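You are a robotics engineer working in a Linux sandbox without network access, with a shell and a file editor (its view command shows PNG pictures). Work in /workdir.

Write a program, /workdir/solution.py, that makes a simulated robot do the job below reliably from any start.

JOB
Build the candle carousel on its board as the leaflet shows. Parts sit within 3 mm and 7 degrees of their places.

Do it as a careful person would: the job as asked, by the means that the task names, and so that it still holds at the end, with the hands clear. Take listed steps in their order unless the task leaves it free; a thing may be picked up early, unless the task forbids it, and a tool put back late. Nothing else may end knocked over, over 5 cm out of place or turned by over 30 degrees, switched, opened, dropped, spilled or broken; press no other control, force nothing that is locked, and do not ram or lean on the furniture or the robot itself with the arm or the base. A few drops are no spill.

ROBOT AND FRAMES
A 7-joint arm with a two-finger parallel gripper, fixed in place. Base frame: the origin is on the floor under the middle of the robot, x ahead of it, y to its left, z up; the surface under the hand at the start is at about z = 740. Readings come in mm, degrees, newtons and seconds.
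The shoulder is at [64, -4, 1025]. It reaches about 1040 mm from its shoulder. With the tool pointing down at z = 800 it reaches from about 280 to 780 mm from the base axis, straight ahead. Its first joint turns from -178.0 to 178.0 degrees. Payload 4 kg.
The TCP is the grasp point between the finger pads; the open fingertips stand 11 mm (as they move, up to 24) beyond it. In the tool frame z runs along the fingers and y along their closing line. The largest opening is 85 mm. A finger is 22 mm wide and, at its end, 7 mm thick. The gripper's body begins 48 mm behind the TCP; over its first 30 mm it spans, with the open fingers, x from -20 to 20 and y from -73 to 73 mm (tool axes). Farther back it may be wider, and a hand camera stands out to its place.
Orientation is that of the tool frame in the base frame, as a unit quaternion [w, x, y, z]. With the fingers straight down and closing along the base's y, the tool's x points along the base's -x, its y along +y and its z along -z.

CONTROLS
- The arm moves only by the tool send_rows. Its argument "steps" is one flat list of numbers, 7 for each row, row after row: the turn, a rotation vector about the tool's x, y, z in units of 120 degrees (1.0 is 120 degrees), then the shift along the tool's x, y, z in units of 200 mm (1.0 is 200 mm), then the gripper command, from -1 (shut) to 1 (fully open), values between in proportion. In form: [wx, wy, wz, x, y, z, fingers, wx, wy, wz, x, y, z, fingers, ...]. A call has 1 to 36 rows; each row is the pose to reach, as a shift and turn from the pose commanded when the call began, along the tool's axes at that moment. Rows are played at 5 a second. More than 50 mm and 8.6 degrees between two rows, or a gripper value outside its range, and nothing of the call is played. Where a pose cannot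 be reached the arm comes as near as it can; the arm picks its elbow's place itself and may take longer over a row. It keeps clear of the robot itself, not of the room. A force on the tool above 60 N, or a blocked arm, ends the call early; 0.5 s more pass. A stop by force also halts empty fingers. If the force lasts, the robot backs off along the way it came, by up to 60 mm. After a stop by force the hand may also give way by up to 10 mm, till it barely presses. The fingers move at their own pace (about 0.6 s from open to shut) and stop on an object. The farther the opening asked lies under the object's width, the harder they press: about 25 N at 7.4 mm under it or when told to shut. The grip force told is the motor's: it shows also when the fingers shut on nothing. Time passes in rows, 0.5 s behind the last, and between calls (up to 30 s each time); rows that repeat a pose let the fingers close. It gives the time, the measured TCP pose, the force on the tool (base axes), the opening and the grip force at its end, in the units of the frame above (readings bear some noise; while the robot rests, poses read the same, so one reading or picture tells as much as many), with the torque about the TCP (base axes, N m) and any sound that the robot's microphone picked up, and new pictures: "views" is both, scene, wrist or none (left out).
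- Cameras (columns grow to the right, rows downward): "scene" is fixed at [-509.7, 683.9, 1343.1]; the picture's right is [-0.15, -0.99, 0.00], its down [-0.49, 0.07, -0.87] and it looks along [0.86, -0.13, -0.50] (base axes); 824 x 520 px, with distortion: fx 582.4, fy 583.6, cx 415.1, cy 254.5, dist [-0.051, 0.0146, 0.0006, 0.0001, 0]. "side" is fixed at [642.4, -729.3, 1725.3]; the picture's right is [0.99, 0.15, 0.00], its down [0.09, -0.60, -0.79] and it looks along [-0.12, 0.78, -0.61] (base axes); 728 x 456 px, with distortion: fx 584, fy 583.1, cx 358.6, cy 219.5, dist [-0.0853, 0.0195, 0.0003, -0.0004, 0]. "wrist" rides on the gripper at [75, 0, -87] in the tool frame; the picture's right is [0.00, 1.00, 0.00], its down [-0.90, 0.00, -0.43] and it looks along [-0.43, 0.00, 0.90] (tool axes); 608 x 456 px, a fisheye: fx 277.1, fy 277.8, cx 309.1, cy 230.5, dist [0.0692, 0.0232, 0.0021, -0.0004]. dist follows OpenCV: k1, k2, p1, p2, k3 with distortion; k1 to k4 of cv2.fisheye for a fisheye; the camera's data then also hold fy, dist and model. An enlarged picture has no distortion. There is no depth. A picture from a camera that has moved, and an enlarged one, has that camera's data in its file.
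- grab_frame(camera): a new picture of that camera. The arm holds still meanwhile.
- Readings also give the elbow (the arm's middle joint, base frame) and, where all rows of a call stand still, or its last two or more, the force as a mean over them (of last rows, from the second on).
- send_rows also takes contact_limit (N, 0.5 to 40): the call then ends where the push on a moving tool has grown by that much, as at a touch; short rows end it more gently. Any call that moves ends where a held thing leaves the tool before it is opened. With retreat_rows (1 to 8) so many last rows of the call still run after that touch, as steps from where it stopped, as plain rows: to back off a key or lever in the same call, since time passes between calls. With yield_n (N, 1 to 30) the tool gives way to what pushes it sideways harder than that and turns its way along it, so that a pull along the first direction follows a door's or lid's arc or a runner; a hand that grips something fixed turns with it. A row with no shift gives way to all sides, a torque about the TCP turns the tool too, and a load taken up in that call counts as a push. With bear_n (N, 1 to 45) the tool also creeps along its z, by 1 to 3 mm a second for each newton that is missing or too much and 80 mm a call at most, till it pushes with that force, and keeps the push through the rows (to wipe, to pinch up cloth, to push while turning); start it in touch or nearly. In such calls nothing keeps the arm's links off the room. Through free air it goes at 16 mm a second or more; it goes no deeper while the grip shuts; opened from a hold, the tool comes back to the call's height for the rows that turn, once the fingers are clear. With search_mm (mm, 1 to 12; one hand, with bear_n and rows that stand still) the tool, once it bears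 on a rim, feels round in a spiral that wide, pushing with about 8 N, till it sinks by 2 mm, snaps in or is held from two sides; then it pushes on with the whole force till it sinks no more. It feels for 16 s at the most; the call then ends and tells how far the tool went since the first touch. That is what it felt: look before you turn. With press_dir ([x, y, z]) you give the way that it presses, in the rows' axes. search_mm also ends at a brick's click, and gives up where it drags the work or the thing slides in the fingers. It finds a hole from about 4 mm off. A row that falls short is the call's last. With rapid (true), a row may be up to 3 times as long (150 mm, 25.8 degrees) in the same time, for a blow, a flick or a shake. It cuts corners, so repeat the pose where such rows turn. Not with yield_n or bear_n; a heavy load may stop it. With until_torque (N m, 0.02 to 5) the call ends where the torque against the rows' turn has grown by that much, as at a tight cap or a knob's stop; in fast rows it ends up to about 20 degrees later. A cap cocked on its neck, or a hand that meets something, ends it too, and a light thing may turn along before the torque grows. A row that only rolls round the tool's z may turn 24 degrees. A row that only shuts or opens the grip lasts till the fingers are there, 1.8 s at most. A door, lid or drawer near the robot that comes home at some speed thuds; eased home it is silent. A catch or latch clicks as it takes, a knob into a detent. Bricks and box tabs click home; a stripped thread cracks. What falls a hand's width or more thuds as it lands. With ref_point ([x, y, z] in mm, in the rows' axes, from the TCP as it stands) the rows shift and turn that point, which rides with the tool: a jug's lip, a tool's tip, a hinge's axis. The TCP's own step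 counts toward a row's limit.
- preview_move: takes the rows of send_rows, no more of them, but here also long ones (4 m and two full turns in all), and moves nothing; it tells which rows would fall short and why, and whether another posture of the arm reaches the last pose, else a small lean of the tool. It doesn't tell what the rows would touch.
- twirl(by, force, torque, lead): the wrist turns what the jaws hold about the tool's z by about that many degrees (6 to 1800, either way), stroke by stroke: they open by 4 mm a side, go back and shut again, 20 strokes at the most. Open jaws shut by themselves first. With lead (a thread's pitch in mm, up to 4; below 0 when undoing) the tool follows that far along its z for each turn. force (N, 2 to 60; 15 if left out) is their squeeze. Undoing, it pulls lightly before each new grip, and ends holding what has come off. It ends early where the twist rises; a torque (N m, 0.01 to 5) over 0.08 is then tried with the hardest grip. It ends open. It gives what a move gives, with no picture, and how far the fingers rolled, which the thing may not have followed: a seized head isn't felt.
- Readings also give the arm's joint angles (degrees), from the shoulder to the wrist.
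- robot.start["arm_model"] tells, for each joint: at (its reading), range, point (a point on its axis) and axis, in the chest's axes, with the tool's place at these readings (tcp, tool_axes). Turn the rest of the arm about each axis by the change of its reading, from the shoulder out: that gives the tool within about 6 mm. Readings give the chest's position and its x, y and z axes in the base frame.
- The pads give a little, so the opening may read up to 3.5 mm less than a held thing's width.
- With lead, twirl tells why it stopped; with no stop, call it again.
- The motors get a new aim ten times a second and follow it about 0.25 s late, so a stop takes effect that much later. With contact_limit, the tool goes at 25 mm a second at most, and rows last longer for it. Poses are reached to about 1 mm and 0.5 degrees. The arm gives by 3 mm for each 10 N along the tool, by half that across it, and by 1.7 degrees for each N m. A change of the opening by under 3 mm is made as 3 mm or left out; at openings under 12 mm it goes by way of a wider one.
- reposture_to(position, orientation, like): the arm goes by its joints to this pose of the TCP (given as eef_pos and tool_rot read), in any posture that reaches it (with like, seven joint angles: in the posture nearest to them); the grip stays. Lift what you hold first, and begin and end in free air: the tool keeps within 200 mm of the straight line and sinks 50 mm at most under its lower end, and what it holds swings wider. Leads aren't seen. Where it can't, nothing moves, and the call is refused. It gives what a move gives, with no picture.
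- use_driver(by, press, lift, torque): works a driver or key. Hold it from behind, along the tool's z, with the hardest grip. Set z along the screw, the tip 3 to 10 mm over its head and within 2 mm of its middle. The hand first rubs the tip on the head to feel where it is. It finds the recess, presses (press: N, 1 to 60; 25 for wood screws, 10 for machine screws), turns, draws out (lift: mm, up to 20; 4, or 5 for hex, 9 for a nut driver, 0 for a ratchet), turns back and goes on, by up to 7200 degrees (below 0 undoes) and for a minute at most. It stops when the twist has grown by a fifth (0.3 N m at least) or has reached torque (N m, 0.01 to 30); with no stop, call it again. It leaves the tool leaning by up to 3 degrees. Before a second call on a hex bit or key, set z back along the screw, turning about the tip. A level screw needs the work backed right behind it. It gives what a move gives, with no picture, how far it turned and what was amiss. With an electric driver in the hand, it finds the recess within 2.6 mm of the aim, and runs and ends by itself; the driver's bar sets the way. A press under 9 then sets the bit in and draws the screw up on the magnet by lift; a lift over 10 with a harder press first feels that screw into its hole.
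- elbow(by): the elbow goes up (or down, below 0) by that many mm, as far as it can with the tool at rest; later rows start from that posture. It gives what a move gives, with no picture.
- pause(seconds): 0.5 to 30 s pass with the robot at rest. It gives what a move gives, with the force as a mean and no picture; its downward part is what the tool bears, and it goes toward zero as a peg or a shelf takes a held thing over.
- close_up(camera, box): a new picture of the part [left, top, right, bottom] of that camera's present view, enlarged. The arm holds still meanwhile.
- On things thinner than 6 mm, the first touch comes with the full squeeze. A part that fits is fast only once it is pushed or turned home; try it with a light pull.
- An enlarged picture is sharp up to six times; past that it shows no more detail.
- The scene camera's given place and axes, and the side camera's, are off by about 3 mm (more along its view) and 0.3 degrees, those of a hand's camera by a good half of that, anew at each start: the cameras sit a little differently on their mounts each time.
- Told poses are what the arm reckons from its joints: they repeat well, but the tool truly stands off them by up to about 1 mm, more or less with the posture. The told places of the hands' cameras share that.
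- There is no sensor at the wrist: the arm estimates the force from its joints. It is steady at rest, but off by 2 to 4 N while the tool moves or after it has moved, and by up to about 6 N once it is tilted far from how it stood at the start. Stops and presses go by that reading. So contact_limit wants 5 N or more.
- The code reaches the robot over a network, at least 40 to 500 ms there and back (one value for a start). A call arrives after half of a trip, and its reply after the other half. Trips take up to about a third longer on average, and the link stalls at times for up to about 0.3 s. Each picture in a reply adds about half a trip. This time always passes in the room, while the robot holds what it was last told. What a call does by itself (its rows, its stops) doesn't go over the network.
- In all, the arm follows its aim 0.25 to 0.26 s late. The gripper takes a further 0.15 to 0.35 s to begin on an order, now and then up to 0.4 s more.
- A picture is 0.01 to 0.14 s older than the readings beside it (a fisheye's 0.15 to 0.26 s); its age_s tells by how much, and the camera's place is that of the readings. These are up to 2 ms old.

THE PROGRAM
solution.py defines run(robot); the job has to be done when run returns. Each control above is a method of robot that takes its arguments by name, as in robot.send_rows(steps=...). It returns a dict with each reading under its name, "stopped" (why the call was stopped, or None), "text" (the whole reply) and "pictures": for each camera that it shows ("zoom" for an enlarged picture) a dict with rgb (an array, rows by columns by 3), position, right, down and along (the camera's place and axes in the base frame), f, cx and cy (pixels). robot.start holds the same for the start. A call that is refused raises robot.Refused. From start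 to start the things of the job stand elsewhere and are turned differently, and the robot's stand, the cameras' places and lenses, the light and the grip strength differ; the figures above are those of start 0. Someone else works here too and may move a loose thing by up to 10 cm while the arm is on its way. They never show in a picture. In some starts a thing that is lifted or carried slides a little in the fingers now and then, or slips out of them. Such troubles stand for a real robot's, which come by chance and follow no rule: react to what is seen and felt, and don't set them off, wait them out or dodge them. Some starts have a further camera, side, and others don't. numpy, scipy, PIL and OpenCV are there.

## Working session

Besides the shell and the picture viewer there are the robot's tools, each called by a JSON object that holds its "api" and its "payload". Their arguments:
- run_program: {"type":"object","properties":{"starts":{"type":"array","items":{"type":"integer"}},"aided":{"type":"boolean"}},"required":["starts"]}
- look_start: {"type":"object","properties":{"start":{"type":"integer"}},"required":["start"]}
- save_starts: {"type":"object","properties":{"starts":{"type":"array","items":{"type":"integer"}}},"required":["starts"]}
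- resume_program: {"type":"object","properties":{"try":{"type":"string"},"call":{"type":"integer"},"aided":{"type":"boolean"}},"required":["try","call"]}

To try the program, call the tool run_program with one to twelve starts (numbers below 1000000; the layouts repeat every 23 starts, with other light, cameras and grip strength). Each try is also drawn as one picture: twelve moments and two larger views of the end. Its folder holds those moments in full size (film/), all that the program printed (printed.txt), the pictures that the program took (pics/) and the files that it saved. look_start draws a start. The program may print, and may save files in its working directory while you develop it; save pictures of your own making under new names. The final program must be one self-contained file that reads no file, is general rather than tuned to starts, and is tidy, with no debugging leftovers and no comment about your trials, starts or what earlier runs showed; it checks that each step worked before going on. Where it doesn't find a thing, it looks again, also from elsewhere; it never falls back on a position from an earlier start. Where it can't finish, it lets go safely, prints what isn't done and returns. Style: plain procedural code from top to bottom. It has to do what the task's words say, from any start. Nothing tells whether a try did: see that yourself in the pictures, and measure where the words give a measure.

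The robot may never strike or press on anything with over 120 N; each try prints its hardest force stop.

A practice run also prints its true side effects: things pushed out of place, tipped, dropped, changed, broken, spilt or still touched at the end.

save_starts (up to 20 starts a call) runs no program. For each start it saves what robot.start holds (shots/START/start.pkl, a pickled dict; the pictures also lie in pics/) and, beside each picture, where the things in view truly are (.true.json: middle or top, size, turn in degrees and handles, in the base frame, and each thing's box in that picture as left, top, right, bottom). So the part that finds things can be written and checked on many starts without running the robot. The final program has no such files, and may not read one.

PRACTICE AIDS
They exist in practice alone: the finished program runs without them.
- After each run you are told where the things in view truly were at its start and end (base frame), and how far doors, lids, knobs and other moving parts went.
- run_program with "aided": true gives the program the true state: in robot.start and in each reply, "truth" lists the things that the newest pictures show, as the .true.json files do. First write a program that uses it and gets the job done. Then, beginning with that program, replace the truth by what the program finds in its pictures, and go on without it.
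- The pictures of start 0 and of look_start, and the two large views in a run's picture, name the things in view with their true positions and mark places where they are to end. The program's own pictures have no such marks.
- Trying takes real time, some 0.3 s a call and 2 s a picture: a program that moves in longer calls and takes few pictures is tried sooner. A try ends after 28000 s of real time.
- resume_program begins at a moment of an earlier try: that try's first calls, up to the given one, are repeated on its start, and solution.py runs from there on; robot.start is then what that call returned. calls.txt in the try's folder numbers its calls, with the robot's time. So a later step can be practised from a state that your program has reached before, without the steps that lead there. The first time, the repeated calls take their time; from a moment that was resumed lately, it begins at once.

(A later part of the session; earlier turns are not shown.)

```bash
cd /workdir && cat src/e_arm.py src/f_plan.py
```

```text
# ---------------------------------------------------------------- the arm

def learn_arm():
    """Link lengths, from the arm's model with all joints turned back to zero."""
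    start = S["robot"].start
    model = start["arm_model"]
    points = np.array(model["point"] + [model["tcp"]], float) + start["chest position"]
    for k in range(6, -1, -1):
        R = spin(unit(model["axis"][k]) * -np.radians(model["at"][k]))
        points[k + 1:] = (points[k + 1:] - points[k]) @ R.T + points[k]
    heights = points[:, 2]
    S["arm"] = dict(shoulder=np.array([*points[0, :2], heights[1]]), side=points[5, 1] - points[0, 1],
                    upper=heights[3] - heights[1], fore=heights[5] - heights[3], hand=heights[7] - heights[5])


def joints_for(T):
    """Joint angles of the elbow-up posture for one tool pose or many; stretched out where the arm is too short."""
    arm = S["arm"]
    upper, fore = arm["upper"], arm["fore"]
    x, y, z = (T[..., :3, 3] - arm["hand"] * T[..., :3, 2] - arm["shoulder"]).T
    out = np.sqrt(np.maximum(x * x + y * y - arm["side"] ** 2, 1.0))
    q4 = np.arccos(np.clip((out * out + z * z - upper ** 2 - fore ** 2) / (2 * upper * fore), -1, 1))
    q1 = np.arctan2(y, x) - np.arctan2(arm["side"], out)
    q2 = np.arctan2(out, z) - np.arctan2(fore * np.sin(q4), upper + fore * np.cos(q4))
    c1, s1, c2, s2 = np.cos(q1), np.sin(q1), np.cos(q2 + q4), np.sin(q2 + q4)
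    forearm = np.array([[c1 * c2, s1 * c2, -s2], [-s1, c1, 0 * c1], [c1 * s2, s1 * s2, c2]])
    M = np.einsum("ij...,...jk->ik...", forearm, T[..., :3, :3])
    q5, q6 = -np.arctan2(M[1, 2], M[0, 2]), np.arccos(np.clip(M[2, 2], -1, 1))
    return np.degrees([q1, q2, 0 * q1, q4, q5, q6, -np.arctan2(-M[2, 1], M[2, 0])])


def tool_for(q):
    arm = S["arm"]
    return (shift(*arm["shoulder"]) @ turn("z", q[0]) @ shift(0, arm["side"], 0) @ turn("y", q[1])
            @ shift(0, 0, arm["upper"]) @ turn("y", q[3]) @ shift(0, 0, arm["fore"]) @ turn("z", -q[4])
            @ turn("y", q[5]) @ turn("z", 180 - q[6]) @ shift(0, 0, arm["hand"]))


def ease(T):
    """How many degrees the nearest joint has left to its working limit at a tool pose."""
    q = joints_for(T)
    return np.min([98 + 0.6 * q[1] - abs(q[0]), q[3] - 14, 141 - q[3], 105 - abs(q[4]), q[5] - 14, 113 - q[5],
                   166 - abs(q[6])], axis=0)


def take_reading(reply):
    w, x, y, z = reply["tool_rot"]
    S["reading"] = reply
    S["tool"] = pose(Rotation.from_quat([x, y, z, w]).as_matrix(), S["offset"] + reply["eef_pos"])
    log("reading", reply["time"], S["tool"][:3, 3], reply["wrist_force"], reply["opening"], reply["grasp_force"], reply["joint angles"], reply["stopped"], [l for l in reply["text"].split("\n") if l.split(":")[0] not in QUIET])  # DBG
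    return reply


def rows_for(start, poses):
    rows = []
    for T in poses:
        step = inverse(start) @ T
        rows += [*np.degrees(rotvec(step[:3, :3])) / 120, *step[:3, 3] / 200, S["width"] / 42.5 - 1]
    return [float(v) for v in rows]


def play(poses, **options):
    """Sends tool poses as rows, in as many calls as needed. False when a call was cut short."""
    while poses:
        count = 1
        while count < min(36, len(poses)) and apart(S["aim"], poses[count])[1] < 160:
            count += 1
        now, poses = poses[:count], poses[count:]
        extra = {k: v for k, v in options.items() if k != "views" or not poses}
        reply = take_reading(S["robot"].send_rows(steps=rows_for(S["aim"], now), **extra))
        distance, degrees = apart(S["tool"], now[-1])
        log("   aim error", (S["tool"][:3, 3] - now[-1][:3, 3]).round(1), round(degrees, 2), len(now), extra)  # DBG
        if reply["stopped"] or distance > 12 or degrees > 4:
            line = [between(a, b, s) for a, b in zip([S["aim"]] + now, now) for s in np.linspace(0, 1, 11)]
            S["aim"] = min(line, key=lambda T: np.dot(apart(T, S["tool"]), (1, 2)))
            if np.dot(apart(S["aim"], S["tool"]), (1, 2)) > 9:
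                S["aim"] = S["tool"]
            return False
        S["aim"] = now[-1]
    return True


def paced(poses, speed, rate=8.0):
    """Rows along a path of poses, at most speed (mm) and rate (degrees) apart, eased at both ends."""
    gaps = [apart(a, b) for a, b in zip(poses, poses[1:])]
    clock = np.r_[0, np.cumsum([max(d / speed, a / rate) + 1e-9 for d, a in gaps])]
    count = int(np.ceil(clock[-1]))
    steps = np.ones(count) if count < 3 else np.r_[0.5, np.ones(count - 1), 0.5]
    rows = []
    for t in np.cumsum(steps) / steps.sum() * clock[-1]:
        k = min(np.searchsorted(clock, t), len(gaps))
        rows.append(between(poses[k - 1], poses[k], (t - clock[k - 1]) / (clock[k] - clock[k - 1])))
    return rows


def move(T, speed=40.0, rest=0, **options):
    """A straight move, then so many rows at rest."""
    return play(paced([S["aim"], T], speed) + [T] * rest, **options)


def set_fingers(width, rest=2):
    S["width"] = float(np.clip(width, 0, 85))
    play([S["aim"]] * rest)


def aim_for(T):
    """The aim that brings the tool to a near pose, allowing for how it stands off its aim now."""
    return T @ inverse(S["tool"]) @ S["aim"]


def sweep(A, B):
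    """Tool poses from A to B with all joints turning evenly."""
    a, b = joints_for(A), joints_for(B)
    if apart(A, S["aim"])[1] < 20:
        a[6] = S["reading"]["joint angles"][6] + wrap(a[6] - S["reading"]["joint angles"][6])
    count = int(max(np.abs(b - a).max() / 10, apart(A, B)[0] / 30)) + 2
    return [A] + [tool_for(a + (b - a) * k / count) for k in range(1, count)] + [B]


def raise_elbow(**options):
    """The arm lets its elbow wander: this brings it back up. False where the shoulder has turned over."""
    if np.abs(joints_for(S["tool"]) - S["reading"]["joint angles"])[[0, 2]].max() > 20:
        take_reading(S["robot"].elbow(by=200))
        play([S["aim"]] * 2, **options)
    return abs(S["reading"]["joint angles"][2]) < 60


def turn_shoulder_back(high):
    """Goes to a pose high over everything and changes to the elbow-up posture there."""
    log("TURN SHOULDER", S["tool"][:3, 3], high[:3, 3])  # DBG
    move(high, 25, rest=1)
    take_reading(S["robot"].reposture_to(position=S["reading"]["eef_pos"], orientation=S["reading"]["tool_rot"],
                                         like=[float(q) for q in joints_for(S["tool"])]))
    S["aim"] = S["tool"]


# ---------------------------------------------------------------- room for the hand

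BACK = 45.0  # how far behind a grip the hand stands before and after it
PICK_TILT, PLACE_TILT = 62.0, 70.0


class Trouble(Exception):
    """A step did not work."""


def others(*these):
    return [t for t in S["things"] if all(t is not this for this in these)]


def loose(kind=None):
    return [t for t in others(S["held"]) if "holds" in t["kind"] and t["seat"] is None
            and (kind is None or t["kind"] is kind)]


def cloud_of(thing):
    return apply(thing["T"], thing["kind"]["cloud"])


def on_board(points):
    return apply(inverse(S["board"]), points)


def ground(points):
    """Height of the base, the board or the table under points."""
    x, y, _ = np.abs(np.moveaxis(on_board(points), -1, 0))
    level = np.where((x < BOARD[0] + 1) & (y < BOARD[1] + 1), BOARD_TOP, TABLE_TOP)
    return S["board"][2, 3] + np.where(np.hypot(x, y) < 96, 0.0, level)


def obstacles(things, *places):
    """A tree of points on the things and the fixed surroundings, closely spaced near the given places."""
    cloud = np.vstack([S["room"]] + [cloud_of(t) for t in things])
    cloud = cloud[cloud[:, 2] > ground(cloud) + 0.5]
    near = np.zeros(len(cloud), bool)
    for place in places:
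        near |= np.linalg.norm(cloud - place, axis=1) < 90
    rim = apply(S["board"], S["rim"])
    return cKDTree(np.vstack([cloud[near], cloud[~near][thinned(cloud[~near], 7.0)], rim]))


def ghosts():
    """Where a part that was lost from the fingers would stand if it had fallen into a seat."""
    return [dict(kind=seat["kind"], T=goal_of(seat)) for seat in S["seats"]
            if not seat["thing"] and seat["kind"].get("lifted") and lacking(seat["kind"])]


def with_unseen(near):
    """The obstacles, with all the room that the vanes take as the hub turns and that a lost part may take."""
    hubs = [t["T"] for t in S["things"] if t["seat"] and t["kind"]["name"] == "hub"]
    disc = np.vstack([circle(r, z, count=r // 2) for r in range(12, 127, 14) for z in (16, 31)])
    more = [apply(T, disc) for T in hubs] + [cloud_of(t)[::3] for t in ghosts()]
    return cKDTree(np.vstack([near.data] + more)) if more else near


def swept_boxes(width, spare=0.0, back=0.0):
    """The hand's boxes as it comes in from so far back and shuts by spare, with a margin round its body."""
    boxes, shut = hand_boxes(width + spare), hand_boxes(width)
    boxes[:, [2, 5]] = shut[:, [2, 5]]
    boxes[:, 4] -= back
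    boxes[2:5] += [-1, 1, 0, 1, 0, 1]
    boxes[5:] += [-3, 3, 0, 3, -3, 3]
    boxes[5:, 2] = -50
    return boxes


def hand_gap(T, boxes, cloud):
    """How far the points lie from the hand at T, up to 25 mm."""
    P = (cloud - T[:3, 3]) @ T[:3, :3]
    P[:, 1] = np.abs(P[:, 1])
    x, y, z = P[(P[:, 2] < 50) & (P[:, 1] < 105) & (np.abs(P[:, 0] - 22) < 105)].T
    middle, half = (boxes[:, ::2] + boxes[:, 1::2]).T[..., None] / 2, (boxes[:, 1::2] - boxes[:, ::2]).T[..., None] / 2
    gaps = [np.abs(v - middle[k]) - half[k] for k, v in enumerate((x, y, z))]
    return np.maximum(np.maximum(gaps[0], gaps[1]), gaps[2]).min(initial=25.0)


def ground_gap(tools, boxes):
    """How far the hand stands over the ground, for one tool pose or many."""
    corners = np.vstack([boxes[:, [i, 3, 5]] * [1, side, 1] for i in (0, 1) for side in (1, -1)])
    points = corners @ np.swapaxes(tools[..., :3, :3], -1, -2) + tools[..., None, :3, 3]
    return (points[..., 2] - ground(points)).min(-1)


def forearm_gap(T, cloud):
    """How far the points lie from the forearm at a tool pose, up to 25 mm."""
    arm, (q1, q2) = S["arm"], joints_for(T)[:2]
    wrist = T[:3, 3] - arm["hand"] * T[:3, 2]
    way = arm["shoulder"] + arm["upper"] * (turn("z", q1) @ turn("y", q2))[:3, 2] - wrist
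    P = cloud[cloud[:, 2] > wrist[2] - 80] - wrist
    return np.linalg.norm(P - np.outer(np.clip(P @ way / (way @ way), 0, 1), way), axis=1).min(initial=80.0) - 55


def load_of(width, kind=None, grip=None, spare=0.0):
    """The hand's boxes at an opening, and points on the part that it holds (tool frame)."""
    points = apply(grip, kind["cloud"][::len(kind["cloud"]) // 150 + 1]) if kind else np.zeros((0, 3))
    return swept_boxes(width, spare), points


def room_at(T, load, near):
    """How much room the hand, its load and the forearm have at a tool pose; near is a tree of obstacles."""
    boxes, points = load[0], apply(T, load[1])
    return min(hand_gap(T, boxes, near.data), ground_gap(T, boxes), forearm_gap(T, near.data),
               near.query(points, distance_upper_bound=27)[0].min(initial=27) - 2,
               (points[:, 2] - ground(points)).min(initial=25))


def way_up(T, level, load, near):
    """A pose at about that height which a straight move from T reaches with room to spare."""
    least = min(room_at(T, load, near) - 1.5, 5.0)
    outward = unit((T[:3, 3] - S["arm"]["shoulder"]) * [1, 1, 0])
    away = unit((T[:3, 3] - S["board"][:3, 3]) * [1, 1, 0])
    asides = [out * outward for out in (0, -25, 25, -60, 60, -110)] + [60 * away, 130 * away]
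    for way, aside in itertools.product((UP, UP - T[:3, 2], -T[:3, 2]), asides):
        top = moved(T, way * max(level - T[2, 3], 0) / max(way[2], 0.3) + aside)
        shares = np.linspace(1, 0, int(apart(T, top)[0] / 12) + 1, endpoint=False)[::-1]
        if ease(top) > -3 and all(room_at(between(T, top, s), load, near) > least for s in shares):
            return top
    return None


def has_way_out(T, load, near):
    """Whether the hand gets from T to above all that stands about it."""
    about = near.data[np.linalg.norm(near.data[:, :2] - T[:2, 3], axis=1) < 130]
    return way_up(T, about[:, 2].max(initial=0) + 25, load, near) is not None


def crowding(gap, wanted):
    return np.where(gap < 0.8, np.inf, 2.0 * np.clip(1 - gap / wanted, 0, 1) ** 2)


# ---------------------------------------------------------------- choosing grips

def likenesses(kind):
    """The turns that bring a part onto itself."""
    return np.array(kind["twins"] if kind["count"] else [turn("z", a) for a in range(0, 360, 15)])


def grips_of(kind):
    """The ways to hold a part: the tool's pose in the part's frame, the width held and a cost."""
    if "grips" in kind:
        return kind["grips"]
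    grips, sparse = [], kind["cloud"][::len(kind["cloud"]) // 60 + 1]
    for hold, a, side in itertools.product(kind["holds"], range(0, 360, 15), (1, -1)):
        width, y, z = hold["width"], side * hold["axis"], spin(hold["axis"] * np.radians(a)) @ X_AXIS
        R = np.c_[np.cross(y, z), y, z]
        if kind["round"] and side < 0 and hold["axis"] is Y_AXIS:
            continue
        flat = hold["points"] @ R
        pads = swept_boxes(width)[:2] + [-1, 1, 0.7, 0, 0, 1]
        rest = np.vstack([swept_boxes(width)[2:], swept_boxes(width + 5, 5, BACK)])
        for depth, aside in itertools.product((5, 6.5, 8, 9.5, 12, 15, 20), (0, -5, 5)):
            tip, x = flat[:, 2].min() + depth, flat[:, 0].mean() + aside
            under = flat[(np.abs(flat[:, 0] - x) < 9.5) & (flat[:, 2] < tip - 1.4)]
            spread = np.linalg.norm(np.ptp(under, axis=0)) if len(under) else 0
            G = pose(R, R @ [x, flat[:, 1].mean(), tip - tip_reach(width)])
            if spread < 3.5 or hand_gap(G, pads, kind["cloud"]) < 0 or hand_gap(G, rest, kind["cloud"]) < 0.3:
                continue
            eye = apply(G, S["eye"][:3, 3])
            end_on = angle(eye, UP) < 14 if kind["count"] == 0 else np.linalg.norm(sparse - eye, axis=1).min() < 70
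            hidden = behind_hand(dict(told=G @ S["eye"], tool=G, opening=width), sparse).mean()
            cost = (hold["cost"] + 5 / (1 + spread) + 0.05 * abs(under[:, 0].mean() - x) + 1.5 * end_on + 5 * max(0, hidden - 0.5)
                    + 0.15 * max(0, 5 - (tip - under[:, 2].mean())))
            turns = range(0, 360 // kind["count"], 15) if kind["count"] > 2 else [0]
            grips += [dict(G=turn("z", t) @ G, width=width, cost=cost) for t in turns]
    kind["grips"] = grips
    return grips


def tilt_cost(down, most):
    """down: the downward part of the tool's z."""
    tilt = np.degrees(np.arccos(np.clip(down, -1, 1)))
    return np.where(tilt > most, np.inf, (tilt / 45) ** 2)


def best_stand(kind, grip, poses, extra, near, rise, most, bound=30.0, rough=False):
    """Of the poses of a part, the one at which the hand can best take it or leave it with this grip.
    Gives the cost, the pose's index and the spare opening; None where none is under the bound."""
    tools, width = poses @ grip["G"], grip["width"]
    costs = extra + tilt_cost(-tools[:, 2, 2], most)
    for T in S["shunned"]:
        costs = costs + 2.0 * (np.abs(tools - T).reshape(-1, 16) @ np.tile([1, 1, 1, 0.04], 4) < 1.5)
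    open_ones = np.flatnonzero(costs < bound)
    open_ones = open_ones[ground_gap(tools[open_ones], swept_boxes(width, 5.0)) > 0.8]
    if not len(open_ones):
        return None
    tools, costs = tools[open_ones], costs[open_ones]
    slack = np.min([ease(T) for T in (tools, tools @ shift(0, 0, -BACK), moved(tools, rise * UP))], axis=0)
    costs += np.where(slack < 0, np.inf, 1.5 * np.clip(1 - slack / 20, 0, 1) ** 2) + np.abs(joints_for(tools)[6]) / 500
    best, load = None, load_of(width, kind, inverse(grip["G"]))
    for spare, surcharge in ((10.0, 0.0), (5.0, 0.6)):
        boxes = swept_boxes(width, spare, BACK)
        least = costs + surcharge + crowding(ground_gap(tools, boxes), 4.0)
        for k in np.argsort(least):
            if least[k] > bound - 0.05:
                break
            T = tools[k]
            gap = hand_gap(T, boxes, near.data)
            for dz in (10, 22, 35):
                if least[k] + crowding(gap, 7.0) < bound:
                    gap = min(gap, hand_gap(moved(T, dz * UP), load[0], near.data))
            cost = least[k] + crowding(gap, 7.0)
            if cost < bound and (rough or forearm_gap(T, near.data) > 0 and has_way_out(moved(T, rise * UP), load, near)
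                                 and has_way_out(T @ shift(0, 0, -BACK), load_of(width + spare), near)):
                bound, best = cost, (cost, open_ones[k], spare)
    return best


def taken_as(thing):
    """Poses (pose, cost) as which a part can be taken: a round one with its y level, and a vane
    also a little rolled, since the fingers roll its block square as they shut."""
    T = thing["T"]
    if thing["kind"]["name"] == "vane":
        return [(T @ shift(0, 0, 6) @ turn("x", a) @ shift(0, 0, -6), abs(a) / 8) for a in (0, -12, 12, -24, 24)]
    return [(T if thing["kind"]["count"] else T @ turn("z", heading(T[2])), 0.0)]


def spread_out(kind, targets):
    """Poses and costs of the targets (pose, cost) in all turns that look alike."""
    twins = likenesses(kind)
    return np.concatenate([T @ twins for T, _ in targets]), np.repeat([cost for _, cost in targets], len(twins))


def plan_move(thing, targets, things, rise=30.0, rough=False):
    """The best way to take a part and leave it at one of the targets (pose, cost); None where there is none.
    A rough plan is only nearly the best, and the ways to and fro aren't checked."""
    if not targets:
        return None
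    kind, grips = thing["kind"], grips_of(thing["kind"])
    (starts, surcharge), (ends, extra) = spread_out(kind, taken_as(thing)), spread_out(kind, targets)
    pointing, own = np.array([g["G"][:3, 2] for g in grips]), np.array([g["cost"] for g in grips])
    taking = (tilt_cost(-pointing @ starts[:, 2, :3].T, PICK_TILT) + surcharge).min(1)
    leaving = (tilt_cost(-pointing @ ends[:, 2, :3].T, PLACE_TILT) + extra).min(1)
    plan, bound, near = None, 30.0, None
    for i in np.argsort(own + taking + leaving):
        if own[i] + taking[i] + leaving[i] > (0.7 * bound if rough else bound - 0.2):
            break
        if near is None:
            near = obstacles(things, middle_of(thing), thing["T"][:3, 3], *[T[:3, 3] for T, _ in targets])
        take = best_stand(kind, grips[i], starts, surcharge, near, 30.0, PICK_TILT, bound - own[i] - leaving[i], rough)
        leave = take and best_stand(kind, grips[i], ends, extra, near, rise, PLACE_TILT, bound - own[i] - take[0], rough)
        if leave:
            bound = own[i] + take[0] + leave[0]
            plan = dict(grips[i], cost=bound, tool=starts[take[1]] @ grips[i]["G"], spare=take[2],
                        target=leave[1] * len(targets) // len(ends))
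            plan.update(place=ends[leave[1]] @ grips[i]["G"], parts=(own[i], take[0], leave[0]))  # DBG
    return plan


def can_take(thing, things):
    return plan_move(thing, taken_as(thing), things) is not None


def free_places(thing, rests=None):
    """Steady poses (pose, cost) for a part on clear stretches of the board, in easy reach.
    A vane may stand on the end of its block: that is how one with its peg up is turned over."""
    kind, B = thing["kind"], S["board"]
    taken = cKDTree(on_board(np.vstack([cloud_of(t)[::3] for t in others(thing)] + S["blocked"][-2:]))[:, :2])
    spots = np.stack(np.meshgrid(np.arange(-350, 351, 14.0), np.arange(-140, 141, 14.0), [BOARD_TOP]), -1).reshape(-1, 3)
    bother = (np.abs(np.linalg.norm((apply(B, spots) - S["arm"]["shoulder"])[:, :2], axis=1) - 500) / 8
              + np.linalg.norm(spots - on_board(middle_of(thing)), axis=1) / 40
              + np.clip(210 - np.linalg.norm(spots, axis=1), 0, None) / 3)
    places = []
    for rest in rests or kind["rests"][kind["name"] == "tree":]:
        usual = min(angle(rest[2, :3], up) for up in kind["ups"]) < 15
        on_end = abs(rest[2, 2 * kind["round"]]) > 0.99 and kind["name"] in ("post", "beam")
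        if not rests and (on_end or (kind["name"] == "vane" and not usual and rest[2, 0] < 0.99)):
            continue
        for yaw in [0] if kind["round"] and abs(rest[2, 2]) > 0.99 else range(0, 360, 45):
            T = turn("z", yaw) @ rest @ shift(*-kind["shape"]["middle"])
            T = moved(T, -apply(T, kind["shape"]["corners"])[:, 2].min() * UP)
            points = apply(T, kind["cloud"])
            points = spots[:, None, :2] + points[thinned(points[:, :2], 12.0), :2]
            room = taken.query(points)[0].min(1) * (np.abs(points) < np.subtract(BOARD, 8)).all((1, 2))
            k = np.argmax(np.where(room > 10, np.minimum(room, 50) - bother, -np.inf))
            if room[k] > 10:
                far = np.linalg.norm(spots[k] - on_board(middle_of(thing)))
                places.append((B @ moved(T, spots[k]), 2.0 * (not usual) + max(0, 40 - room[k]) / 30 + far / 600))
    return places


def ways_on(thing):
    """Places to lay a part down: first those from which one move takes it to its seat, then two, then three."""
    places, targets, rise = free_places(thing), goals_for(thing["kind"]), thing["kind"]["sink"] + 15.0
    for _ in range(3):
        plans = [plan_move(dict(thing, T=T), targets, others(thing), rise, True) for T, _ in places]
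        targets, rise = [(T, cost + plan["cost"]) for (T, cost), plan in zip(places, plans) if plan], 30.0
        places = [place for place, plan in zip(places, plans) if not plan]
        yield targets


def in_the_way(kind, T, but):
    """Loose parts that lie on top of a part at this pose, or in it."""
    points = apply(T, kind["cloud"])
    column = cKDTree(points[:, :2])
    found = []
    for other in loose():
        cloud = cloud_of(other)
        distance, k = column.query(cloud[:, :2], distance_upper_bound=2.0)
        over = cloud[np.isfinite(distance), 2] - points[k[np.isfinite(distance)], 2]
        if other is not but and len(over) > 8 and np.median(over) > 0:
            found.append(other)
    return found


def plan_drag(thing):
    """How to draw a part toward open ground with the shut fingertips on its top: the tool's pose and the shift."""
    points, weight = cloud_of(thing), apply(thing["T"], thing["kind"]["weight"])
    top = max(points[np.linalg.norm((points - weight)[:, :2], axis=1) < 10], key=lambda p: p[2])
    near, load = obstacles(others(thing), top), load_of(0.0)
    beside, least = cKDTree(near.data[:, :2]), min(near.query(points)[0].min(), 2.5) - 1

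    def promise(way):
        clear = all(near.query(points + share * way)[0].min() > least for share in (0.3, 0.6, 1))
        return (on_board(points + way)[:, 1].min() > -195, clear,
                np.minimum(beside.query((points + way)[:, :2])[0], 40).mean())
    ways = sorted((28 * turn("z", a)[:3, 0] for a in range(0, 360, 15)), key=promise, reverse=True)
    for way, tilt, bearing, roll in itertools.product(ways[:6], (0, 20, 35, 50), range(0, 360, 30), (0, 90, 180, 270)):
        edge = (7 if roll % 180 else 11) * (tilt > 0)
        T = shift(*top) @ turn("z", bearing) @ turn("y", 180 - tilt) @ shift(-edge, 0, -tip_reach(0)) @ turn("z", roll)
        path = [moved(T, share * way + dz * UP) for share in (0, 0.5, 1) for dz in (0, 20)]
        if (ease(np.array(path)).min() > 3 and all(room_at(A, load, near) > 2.5 for A in path)
                and has_way_out(path[1], load, near)):
            return T, way
    return None


# ---------------------------------------------------------------- going from place to place

def present_load():
    if S["held"]:
        return load_of(S["hold"], S["held"]["kind"], S["grip"])
    return load_of(min(S["width"], S["reading"]["opening"]), spare=abs(S["width"] - S["reading"]["opening"]))


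def way_to(B):
    """Rows that go up, across and down to a tool pose, no higher than is needed to pass everything."""
    A = S["aim"]
    near, load = obstacles(others(S["held"]), A[:3, 3], B[:3, 3]), present_load()
    wide = with_unseen(near)
    for level in np.arange(min(A[2, 3], B[2, 3]), S["board"][2, 3] + 480, 25):
        a, b = way_up(A, level, load, wide), way_up(B, level, load, wide)
        a, b = (way_up(T, level, load, near) if top is None else top for T, top in ((A, a), (B, b)))
        if a is not None and b is not None and all(room_at(T, load, wide) > 16 for T in sweep(a, b)):
            log("travel", A[:3, 3], B[:3, 3], level, joints_for(B))  # DBG
            across = paced(sweep(a, b), 32.0 if S["held"] else 45.0)
            return paced([A, a], 25.0) + across + [b] + paced([b, B], 25.0) + [B] * 2
    raise Trouble("no clear way for the hand")


def high_over_all():
    """The highest pose, up to well over the finished carousel, that the hand reaches by a straight move."""
    near, load = obstacles(others(S["held"]), S["aim"][:3, 3]), present_load()
    tops = (way_up(S["aim"], level, load, near) for level in np.arange(S["board"][2, 3] + 440, S["aim"][2, 3], -25))
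    return next((top for top in tops if top is not None), S["aim"])


def travel(B, **options):
    """Takes the hand to a tool pose, and leaves the arm in the elbow-up posture."""
    for _ in range(2):
        arrived = play(way_to(B), **options)
        if S["held"]:
            check_hold()
        if np.dot(apart(S["aim"], S["tool"]), (1, 2)) > 3.0 and arrived:
            S["aim"] = between(S["aim"], S["tool"], 0.7)
        if raise_elbow(**options):
            break
        turn_shoulder_back(high_over_all())
        arrived = False
    if not arrived:
        S["shunned"].append(B)
        raise Trouble("the hand was stopped on its way")


def viewpoint(points, distance, unlike=(), skip=None, lean=0.0, least=0.0):
    """A tool pose from which the hand camera sees the points well, and from another side than from
    the places in unlike. skip: the part that is looked at; of a tealight the wax has to show.
    lean: the wanted angle between the line of sight and the vertical. least: the lowest height for the TCP."""
    face = skip["T"][:3, 2] if skip and skip["kind"]["name"] == "tealight" else UP
    middle = (points.min(0) + points.max(0)) / 2
    points = points[::len(points) // 40 + 1]
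    cover = [t for t in others(skip) if "holds" in t["kind"] and np.linalg.norm(middle_of(t) - middle) < 260]
    ahead = turn("x", 180) @ turn("y", 8) @ shift(*-S["eye"][:3, 3])
    rolls = np.array([turn("z", a) @ ahead for a in range(0, 360, 20)])
    now = joints_for(S["aim"])[:, None]
    tools, costs = [], []
    for tilt, bearing in [(0, 0)] + list(itertools.product((17, 34, 48), range(0, 360, 40))):
        out = turn("z", bearing)[:3, :3] @ turn("y", tilt)[:3, 2]
        eye = pose(swing(UP, out), middle + distance * out)
        hidden = behind_things(dict(told=eye), points, cover).mean()
        hidden += max(0, 0.5 - out @ face)
        alike = sum(max(0, 33 - angle(out, other - middle)) for other in unlike)
        T = eye @ rolls
        slack = ease(T)
        tools.append(T)
        costs.append(4 * hidden + alike / 8 + (abs(tilt - lean) / 35) ** 2 + np.abs(joints_for(T) - now).max(0) / 120
                     + np.where((slack < 2) | (T[:, 2, 3] < least), np.inf, np.clip(1 - slack / 20, 0, 1)))
    tools, costs = np.concatenate(tools), np.concatenate(costs)
    for T in S["shunned"]:
        costs += 3.0 * (np.linalg.norm(tools[:, :3, 3] - T[:3, 3], axis=1) < 50)
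    near, load = with_unseen(obstacles(others(S["held"]))), present_load()
    for k in np.argsort(costs)[:np.isfinite(costs).sum()]:
        if room_at(tools[k], load, near) > 20 and has_way_out(tools[k], load, near):
            return tools[k]
    if distance > 450:
        raise Trouble("no place to look from")
    return viewpoint(points, distance + 60, unlike, skip, lean, least)
```

```bash
cd /workdir && cat src/g_look.py
```

```text
# ---------------------------------------------------------------- looking

def wide_view(reply=None):
    reply = reply or S["robot"].grab_frame(camera="wrist")
    return make_view(reply["pictures"]["wrist"], S["tool"], S["reading"]["opening"])


def close_view(points, margin=10):
    """An enlarged picture of the part of the hand camera's view that holds the points."""
    pixels = project(dict(S["lens"], told=S["tool"] @ S["eye"]), points)
    size = S["lens"]["size"]
    low, high = np.clip(pixels.min(0), 0, size), np.clip(pixels.max(0), 0, size)
    half = int(np.clip((high - low).max() * 0.54 + margin, 45, 200))
    middle = np.clip((low + high) / 2, half + 1, size - half - 1).astype(int)
    reply = S["robot"].close_up(camera="wrist", box=[int(v) for v in (*(middle - half), *(middle + half))])
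    return make_view(reply["pictures"]["zoom"], S["tool"], S["reading"]["opening"])


def around(point, radius):
    return lambda points: np.linalg.norm((points - point)[:, :2], axis=1) < radius


def on_table(points):
    x, y, _ = on_board(points).T
    return (np.abs(x - 20) < 500) & (y > -205) & (y < 340)


def sight_base(view):
    """A rough pose of the base, from a view with the hand above the table."""
    level = S["table"] - TABLE_TOP + BOARD_TOP
    found = detect(S["kinds"]["base"], [view], [], [(around(S["tool"][:3, 3], 420), level)], lambda points: level - 30)
    return found[0]["T"] if found and found[0]["score"] > 0.6 else None


def align_readings(views):
    """Finds the camera's told place on the tool, and by how much the tool's readings stand off the camera's."""
    A = np.vstack([np.c_[v["tool"][:3, :3], np.eye(3, 2)] for v in views])
    x = np.linalg.lstsq(A, np.concatenate([v["told"][:3, 3] - v["tool"][:3, 3] for v in views]), rcond=None)[0]
    turns = Rotation.from_matrix([v["tool"][:3, :3].T @ v["told"][:3, :3] for v in views])
    S["eye"], S["offset"] = pose(turns.mean().as_matrix(), x[:3]), np.r_[x[3:], 0]
    S["aim"], S["tool"] = moved(S["aim"], S["offset"]), moved(S["tool"], S["offset"])
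    log("eye", x)  # DBG


def find_base():
    """Finds the base, and with it the board and the true place of the hand camera."""
    home, kind = S["aim"], S["kinds"]["base"]
    if not raise_elbow():
        turn_shoulder_back(moved(home, max(0, S["table"] + 380 - home[2, 3]) * UP))
    T = sight_base(S["lens"])
    for swivel, roll in ((0, 150), (-25, 0), (25, 0), (-50, 0), (50, 0)):
        if T is None:
            tool = turn("z", swivel) @ home @ turn("z", roll)
            play(paced(sweep(S["aim"], tool), 45) + [tool] * 2)
            T = sight_base(wide_view())
    if T is None:
        raise Trouble("the base was not found")
    top = np.r_[T[:2, 3], S["table"] - TABLE_TOP]
    outward, views = heading(top - S["arm"]["shoulder"]), []
    for roll, tilt in ((150, 0), (90, 20), (0, 0), (-90, 20)):
        tool = shift(*top) @ turn("z", outward + roll) @ turn("y", -tilt) @ turn("x", 180) @ shift(-15, 0, -185)
        play(paced(sweep(S["aim"], tool), 45) + [tool] * 3)
        views.append(close_view(apply(T, kind["shape"]["corners"]), 14))
    align_readings(views + [S["lens"]])
    T = fit(kind, shift(*top) @ turn("z", heading(T[:3, 0])), views, (), 9, (9, 9, 9, 0.1, 0.1, 5), 1.0)[0]
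    T = turned_to_marks(kind, T, views)
    base = dict(kind=kind, T=T if T[:3, 1] @ (top - S["arm"]["shoulder"]) > 0 else T @ turn("z", 180), seat=None)
    share = calibrate(base, views)
    log("base", base["T"][:3, 3], heading(base["T"][:3, 0]), share, S["mount"][:3, 3], np.degrees(rotvec(S["mount"][:3, :3])))  # DBG
    keep("base", views, [base])  # DBG
    if share < 0.3:
        raise Trouble("the base could not be measured")
    S["base"], S["board"], S["things"] = base, base["T"], [base, dict(kind=S["kinds"]["racks"], T=base["T"], seat=None)]
    board = apply(base["T"], np.vstack([circle(r, BOARD_TOP) for r in (112, 125)]))
    pixels = [project(v, board[in_sight(v, board)]).astype(int) for v in views]
    grey = np.median(np.vstack([v["levels"][0][p[:, 1], p[:, 0]] for v, p in zip(views, pixels)]), axis=0)
    S["grey"] = np.float32(180 * np.clip(grey / grey.mean(), 0.92, 1.08))


def find_leaflet(views):
    """Points on the leaflet, which leans away from its lower edge on the table behind the board."""
    grid = np.stack(np.meshgrid(np.arange(-650, 450, 5.0), np.arange(175, 400, 5.0), [TABLE_TOP]), -1)[:, :, 0]
    points = apply(S["board"], grid.reshape(-1, 3))
    votes = np.zeros(len(points))
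    for view in views:
        seen = np.flatnonzero(in_sight(view, points))
        seen = seen[~behind_things(view, points[seen], loose())]
        paper = read_map(view, METAL, project(view, points[seen])) * read_map(view, WHITE, project(view, points[seen]))
        votes[seen] += np.where(paper > 0.35, 1, -read_map(view, BLUE, project(view, points[seen])))
    paper = cv2.morphologyEx(np.uint8(votes > 0).reshape(grid.shape[:2]), cv2.MORPH_CLOSE, np.ones((7, 7)))
    paper = cv2.morphologyEx(paper, cv2.MORPH_OPEN, np.ones((6, 12)))
    edge = grid[paper.argmax(0), np.arange(paper.shape[1])][paper.any(0)]
    return apply(S["board"], (edge[:, None] + np.outer(np.arange(0, 285, 6), [0, 0.42, 1])).reshape(-1, 3))


def in_racks(kind):
    """Poses at which a part may stand in its rack."""
    B = S["board"]
    return {"post": [B @ shift(x, 116, -9) for x in (170, 235, 300)],
            "vane": [B @ shift(-125.7 - 46 * k, 35, -1.5) @ turn("z", 90) @ turn("y", 2) for k in range(6)]}.get(kind["name"], [])


def lacking(kind):
    return kind["number"] - sum(t["kind"] is kind for t in S["things"])


def doubt(thing, views):
    """What speaks against a sighting: it hangs in the air, shows in one view alone or has failed a close look."""
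    kind, points = thing["kind"], cloud_of(thing)
    afloat = min((points[:, 2] - ground(points)).min(), obstacles(S["things"]).query(points)[0].min()) > 15
    afloat |= not on_table(middle_of(thing))
    alone = len(best_views(views, middle_of(thing))) < 2
    return 0.25 * afloat + 0.12 * alone + 0.08 * sum(t["kind"] is kind and gap(kind, t["T"], thing["T"]) < 15 for t in S["struck"])


def add_found(kind, views, allowed, any_way, guesses=(), least=0.55, on_top=False):
    """Looks in the views for parts of a kind that are not known yet; with on_top, also on what is built."""
    if lacking(kind):
        B = S["board"]
        top = max([0] + [on_board(cloud_of(t))[:, 2].max() for t in S["things"] if t["seat"] and on_top])
        areas = [(allowed, B[2, 3] + BOARD_TOP)] + [(around(B[:3, 3], 130), B[2, 3] + z) for z in np.arange(10, top, 40)]
        found = detect(kind, views, S["things"], areas, ground, guesses, any_way)
        found = sorted((dict(t, score=t["score"] - doubt(t, views)) for t in found), key=lambda t: -t["score"])
        found = [t for t in found if t["score"] > least]
        log("found", kind["name"], any_way, [(on_board(middle_of(t)).round(), round(t["score"], 2)) for t in found])  # DBG
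        S["things"] += found[:lacking(kind)]


def add_fallen_in(views):
    """Looks for the lost parts in the seats that they may have fallen into."""
    for ghost in ghosts():
        kind, near = ghost["kind"], best_views(views, middle_of(ghost))
        if lacking(kind) and near:
            found = judged(kind, ghost["T"], near, S["things"], 8.0)
            log("in seat?", kind["name"], found["score"], gap(kind, found["T"], ghost["T"]))  # DBG
            if found["score"] > 0.55 and not any(doubles(found, other, near) for other in loose()):
                S["things"].append(found)


def survey():
    """Looks over the whole work place, from other places than the last time, and lists the loose parts."""
    B, views, rows = S["board"], [], ((-90, 150), (-135, 200), (-40, 110))[S["surveys"] % 3]
    S["surveys"] += 1
    S["things"] = [t for t in others(*[t for t in loose() if t["score"] < 0.7])]
    places = [(x, rows[0]) for x in (390, 210, 30, -150, -330)] + [(x, rows[1]) for x in (-330, -150, 30, 210, 390)]
    for x, y in places + [(280, rows[1] + 90)]:
        point = apply(B, [x, y, BOARD_TOP])
        try:
            travel(viewpoint(point[None], 330, lean=17.0 * (y > 0), least=B[2, 3] + 175), views="wrist")
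            views.append(wide_view(S["reading"]))
        except Trouble as trouble:
            print("No view of one part of the table:", trouble)
    kinds = [k for k in S["kinds"].values() if "holds" in k]
    add_fallen_in(views)
    for kind in kinds:
        add_found(kind, views, on_table, False, in_racks(kind), 0.66)
    for kind in kinds:
        add_found(kind, views, on_table, True, least=0.45, on_top=True)
    S["room"] = find_leaflet(views)
    keep("survey", views, S["things"])  # DBG


def search_near(kind, point):
    """Looks for a missing part round the place where it was last, also in its seat and on what is built."""
    points, views = np.array([[*point[:2], ground(point)]]), []
    built = [cloud_of(t) for t in built_in() + ghosts()]
    points = np.vstack([points] + [cloud for cloud in built if around(point, 60)(cloud).any()])
    for _ in range(3):
        travel(viewpoint(points, 290, [camera(v)[:3, 3] for v in views], lean=25.0), views="wrist")
        views.append(wide_view(S["reading"]))
    add_fallen_in(views)
    keep_track(views)
    add_found(kind, views, around(point, 300), True, on_top=True)
    keep("search", views, S["things"])  # DBG
    if lacking(kind):
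        survey()


def lose(thing):
    """Strikes a part off the list and notes where to look for it."""
    S["things"] = others(thing)
    S["lost"].append((thing["kind"], middle_of(thing)))


def keep_track(views):
    """Follows the loose parts that the views show in other places than before."""
    for thing in loose():
        near, known = best_views(views, middle_of(thing)), S["things"]
        if near and filled(thing["kind"], thing["T"], near, others(thing)) < 0.3:
            S["things"] = others(thing)
            add_found(thing["kind"], views, around(middle_of(thing), 160), True, [thing["T"]], 0.66)
            log("not in its place", thing["kind"]["name"], on_board(middle_of(thing)), len(S["things"]) - len(known))  # DBG
            if len(S["things"]) < len(known):
                S["things"] = known


def rivals(thing, views):
    """Poses that a part's pose is easily mistaken for."""
    kind, T = thing["kind"], thing["T"]
    about = shift(*kind["weight"])
    rolls = {"vane": range(40, 360, 40), "beam": [90], "tree": [], "spindle": []}.get(kind["name"], [180])
    found = [T @ about @ turn("x", a) @ inverse(about) for a in rolls]
    if kind["name"] == "tealight":
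        top = apply(T, [0, 0, 18])
        sights = [unit(camera(v)[:3, 3] - top) for v in views]
        ups = [2 * (T[:3, 2] @ d) * d - T[:3, 2] for d in sights] + [UP]
        found += [pose(swing(UP, up), top - 18 * up) for up in ups]
    return found


def with_peg(kind, T, views, things):
    """A vane looks the same upside down but for its peg: gives the one of the two poses in which that shows."""
    def evidence(T):
        peg = apply(T, block(-4, 4, -2, 2, -14, -14))
        total = 12.0 * any(apart(T, A)[0] < 8 and T[2, 2] > 0.9 for A in in_racks(kind))
        total -= 8.0 * np.clip((ground(peg) - peg[:, 2]).max() - 2.5, 0, 3)
        for view in views:
            rows = seen_outline(kind, T, view, things, 300)
            rows = rows[rows[:, 2] < -3]
            if len(rows):
                offset, trust, size = find_edges(view, T, rows, 1.5)[2:]
                total += np.sum((np.abs(offset) < np.hypot(1.5 * size, 0.5)) * np.clip(trust / 0.3, 0, 1) - 0.4)
        log("   peg", total)  # DBG
        return total
    return max(T, T @ shift(0, 0, 11.9) @ turn("x", 180), key=evidence)


def inspect(thing):
    """Measures a loose part from two sides. Gives the close views; raises where it is not there."""
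    kind, points = thing["kind"], cloud_of(thing)
    close, wide = [], []
    for count in range(3):
        eyes = [camera(v)[:3, 3] for v in close]
        travel(viewpoint(points, 160 + kind["shape"]["radius"], eyes, thing, 17.0), views="wrist")
        wide.append(wide_view(S["reading"]))
        close.append(close_view(points, 22))
        if count == 0:
            continue
        best = judged(kind, thing["T"], close, others(thing), 8.0)
        for T in rivals(best if best["score"] > 0.3 else thing, close) if best["score"] < 0.85 else []:
            best = max(best, judged(kind, T, close, others(thing), 8.0), key=lambda t: t["score"])
        best["T"], share = fit(kind, best["T"], close, others(thing), 2.0)
        if kind["name"] == "vane":
            best["T"], share = fit(kind, with_peg(kind, best["T"], close, others(thing)), close, others(thing), 1.5)
        log("inspect", kind["name"], on_board(middle_of(best)), "tilt", angle(best["T"][:3, 2], UP), "score", best["score"], share, "moved", gap(kind, thing["T"], best["T"]))  # DBG
        keep("inspect", close, others(thing) + [best])  # DBG
        if best["score"] > 0.72 or best["score"] < 0.3:
            break
    if best["score"] > 0.55:
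        thing.update(T=best["T"], score=best["score"])
        known, S["held"] = S["held"], thing
        keep_track(wide)
        S["held"] = known
        return close
    lose(thing)
    S["struck"].append(thing)
    keep_track(wide)
    add_found(kind, wide, around(middle_of(thing), 160), True)
    keep("lost", wide, S["things"])  # DBG
    raise Trouble(f"the {kind['name']} is not where it was seen")


def hand_empty():
    return S["reading"]["opening"] < 2.0 or S["reading"]["grasp_force"] < 2.0


def check_hold():
    if hand_empty():
        raise Trouble(f"the {S['held']['kind']['name']} has slipped out of the fingers")


def measure_held():
    """Measures how the part sits in the fingers, where it may have slid down or turned between the
    pads. False where that can't be made out."""
    check_hold()
    kind = S["held"]["kind"]
    view = close_view(apply(S["tool"] @ S["grip"], kind["cloud"]), 14)
    if "squeeze" in kind:
        edges = kind["shape"]["edges"].copy()
        edges[:, 1] *= min(1.0, (S["reading"]["opening"] + 0.2) / S["hold"])
        kind = dict(kind, shape=dict(kind["shape"], edges=edges))
    level = turn("y", np.degrees(np.arctan2(S["tool"][2, 0], -S["tool"][2, 2])))
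    own, before = dict(view, told=level @ S["eye"], tool=level), level @ S["grip"]
    pads = shift(0, 0, tip_reach(S["hold"]) - 6)
    slides = [shift(x, 0, z) @ level for x, z in ((0, 0), (0, 0), (0, 6), (5, 2), (-5, 2), (0, 12))]
    slides += [level @ pads @ turn("y", a) @ inverse(pads) for a in (-10, 10, -22, 22, -40, 40)]
    best, shown = (0.0, before), len(seen_outline(kind, before, own, (), 160)) + 1
    for k, slide in enumerate(slides):
        swings = 1.5 if kind["shape"]["radius"] > 50 else 0.3
        reach, give = {0: (3.0, (0.15, 1, 1.5, swings, swings, swings)),
                       1: (7.0, (0.6, 1, 2.5, 2 * swings, 3, 2 * swings))}.get(k, (4.0, (0.6, 1, 2.5, 1, 3, 1)))
        T, share = fit(kind, slide @ S["grip"], [own], (), reach, give, 0.05, about=(level @ pads)[:3, 3])
        T, share = fit(kind, T, [own], (), 1.0, (0.4, 0.4, 0.8, 1, 1.5, 1), 0.05, about=(level @ pads)[:3, 3])
        share *= min(1.0, len(seen_outline(kind, T, own, (), 160)) / shown + 0.3)
        score = share * min(filled(kind, T, [own]) / 0.7, 1) - (k > 0) * (0.07 + apart(T, before)[1] / 400)
        best = max(best, (score, T, k), key=lambda b: b[0])
        if best[0] > 0.72:
            break
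    log("held", kind["name"], "score", best[0], best[2:], "tip moved", best[1][:3, 3] - before[:3, 3], np.degrees(rotvec(best[1][:3, :3] @ before[:3, :3].T)))  # DBG
    keep("held", [view], [dict(kind=kind, T=view["told"] @ inverse(S["eye"]) @ inverse(level) @ best[1], score=best[0])])  # DBG
    sure = best[0] > (0.4 if np.dot(apart(best[1], before), (1, 1)) < 5 else 0.5)
    if sure:
        S["grip"] = inverse(level) @ best[1]
    return sure
```

```bash
cd /workdir && cat dev/tl dev/lg2; cat runs/015_start52/printed.txt | cut -c1-200; dev/tl 015_start52 70 | cut -c1-220
```

```text
#!/bin/bash
# tl RUN N: last N key lines
/workdir/dev/lg2 $1 | grep -vE "^(built|seated| scanned| stands|held|in seat|===)" | sed 's/ tcp in part.*//; s/ cpu.*//; s/ moved.*#/ #/; s/ spare.*tilts//' | cut -c1-100 | tail -$2
#!/bin/bash
# lg2 RUN: lg without the routine lines
/workdir/dev/lg $1 | awk '
/turn share|scanned|lookout|^ peg/ {next}
/^last look/ && $7>0.7 && $5>0.7 {next}
/^seated/ && $4>0.7 && $6>0.6 && $2!="hub" {next}
/^built/ && $4>0.7 && $2!="hub" {next}
{print}' | cut -c1-165
At 147 s: the tealight has slipped out of the fingers.
At 616 s: the spindle has slipped out of the fingers.
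At 682 s: the spindle has slipped out of the fingers.
At 902 s: the vane has slipped out of the fingers.
At 1039 s: the vane has slipped out of the fingers.
At 1326 s: the vane has slipped out of the fingers.
At 1532 s: the vane has slipped out of the fingers.
At 1592 s: no clear way for the hand.
At 1636 s: the fingers missed the vane.
At 1673 s: the fingers missed the vane.
At 1780 s: the fingers missed the vane.
At 1791 s: no clear way for the hand.
At 1865 s: the fingers missed the vane.
Not done: vane, vane, vane
inspect hub [-187.86 -27.83 8.61] tilt 0.3 score 0.96 0.96 #130
plan hub 0.56 (0.35, 0.04, 0.17) 0.3 0.02
insert hub (0.0, 0.0) height 1.07 force [-0.6, -2.7, 6.8] side [0.32 0.66]
inspect vane [-124.76 83.65 -2.04] tilt 2.78 score 0.94 0.94 #137
plan vane 1.22 (0.59, 0.36, 0.27) 16.67 15.08
insert vane (0.0, 0.0) height 0.23 force [0.8, -2.9, 7.0] side [0.8 0.29]
inspect vane [-170.58 83.78 -1.56] tilt 2.29 score 0.95 0.98 #144
plan vane 0.82 (0.48, 0.13, 0.2) 2.29 0.23
DROP vane [-170. 84. 218.] tilt 2.7 t 898.4
TROUBLE the vane has slipped out of the fingers #147
inspect vane [-217.18 83.62 -1.94] tilt 1.92 score 0.85 0.87 #171
plan vane 5.21 (1.13, 3.62, 0.46) 21.03 14.74
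insert vane (0.0, 0.0) height -0.94 force [-0.2, -1.9, 3.5] side [-0.15 0.07]
inspect vane [-192.11 81.42 1.32] tilt 91.98 score 0.91 0.92 #178
plan vane 12.94 (1.59, 0.73, 10.63) 13.06 49.53
DROP vane [-117. 68. 270.] tilt 88.58 t 1035.2
TROUBLE the vane has slipped out of the fingers
inspect vane [-160.08 15.86 1.39] tilt 154.04 score 0.89 0.85 #207
drag vane [-166.6 16.56 24.88] [-7.28 -27.04 -0. ] tilt 20.0
inspect vane [-163.49 2.42 -0.37] tilt 154.89 score 0.89 0.88 #208
drag vane [-170.09 3.35 23.3 ] [-7.28 -27.04 -0. ] tilt 20.0
inspect vane [-167.25 -12.08 -0.95] tilt 154.69 score 0.9 0.93 #209
drag vane [-173.9 -10.98 22.8 ] [-14.03 -24.23 -0. ] tilt 20.0
inspect vane [-271.32 -101.68 -7.54] tilt 80.59 score 0.89 0.9 #210
plan vane 8.11 (1.59, 0.33, 6.18) 23.35 49.5
laid vane -0.02
inspect vane [-294.66 -98.35 -11.7 ] tilt 35.66 score 0.9 0.86 #214
plan vane 2.21 (0.8, 0.87, 0.54) 34.51 14.65
insert vane (0.0, 0.0) height -0.29 force [-0.2, -3.3, 6.3] side [0.69 0.31]
inspect vane [-308.55 83.48 -1.96] tilt 2.23 score 0.97 0.99 #221
plan vane 1.42 (0.7, 0.22, 0.5) 2.23 0.25
TROUBLE the vane has slipped out of the fingers
inspect vane [-84.64 208.76 -15.44] tilt 149.61 score 0.88 0.9 #252
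drag vane [-72.43 192.96 16.16] [14.03 24.23 0. ] tilt 0.0
inspect vane [-84.44 211.15 -15.51] tilt 150.38 score 0.84 0.89 #253
drag vane [-72.05 195.43 15.95] [19.82 19.78 0. ] tilt 0.0
inspect vane [-74.54 218.69 -18.33] tilt 167.18 score 0.89 0.9 #254
drag vane [-77.21 210.62 4.98] [19.82 19.78 0. ] tilt 0.0
inspect vane [-354.65 83.2 -1.84] tilt 2.26 score 0.9 0.94 #255
plan vane 1.39 (0.7, 0.18, 0.51) 2.26 1.9
DROP vane [-208. 64. 233.] tilt 1.76 t 1527.7
TROUBLE the vane has slipped out of the fingers #258
inspect vane [-197.85 60.2 -11.12] tilt 34.76 score 0.95 0.97 #286
plan vane 12.23 (1.93, 4.09, 6.21) 46.53 51.82
TROUBLE no clear way for the hand
inspect vane [-197.82 60.33 -11.23] tilt 34.67 score 0.95 0.96 #287
plan vane 12.32 (1.93, 4.39, 6.01) 37.07 51.82
TROUBLE the fingers missed the vane
inspect vane [-197.33 60.07 -11.55] tilt 34.37 score 0.92 0.93 #289
plan vane 14.41 (1.93, 6.48, 6.01) 36.99 51.82
TROUBLE the fingers missed the vane
inspect vane [-173.6 -25.48 -6.67] tilt 167.87 score 0.89 0.91 #291
drag vane [-182.12 -25.61 16.71] [-14.03 -24.23 -0. ] tilt 0.0
inspect vane [-188.02 -45.56 -8.26] tilt 152.48 score 0.88 0.88 #292
drag vane [-195.05 -64.9 21.34] [-19.82 -19.78 -0. ] tilt 0.0
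inspect vane [-198.8 60.73 -11.78] tilt 33.71 score 0.94 0.95 #293
plan vane 17.57 (1.93, 6.08, 9.56) 37.62 37.38
TROUBLE the fingers missed the vane
inspect vane [-199.86 60.6 -10.87] tilt 35.93 score 0.95 0.95 #295
plan vane 18.52 (1.08, 6.94, 10.5) 30.96 23.66
TROUBLE no clear way for the hand
inspect vane [-196.5 -60.84 -7.09] tilt 166.91 score 0.84 0.85 #296
drag vane [-204.94 -61.88 16.22] [-27.05 -7.22 -0.01] tilt 0.0
inspect vane [-199.88 60.4 -11.26] tilt 35.5 score 0.96 0.96 #297
plan vane 19.35 (1.93, 8.19, 9.23) 36.22 37.36
TROUBLE the fingers missed the vane
inspect vane [-61.6 231.91 -20.23] tilt 153.39 score 0.93 0.93 #299
drag vane [-47.29 217.1 9.25] [24.26 13.97 0.01] tilt 0.0
inspect vane [-47.41 240.42 -20.18] tilt 152.8 score 0.87 0.87 #300
drag vane [-33.43 225.31 9.35] [24.26 13.97 0.01] tilt 0.0
```

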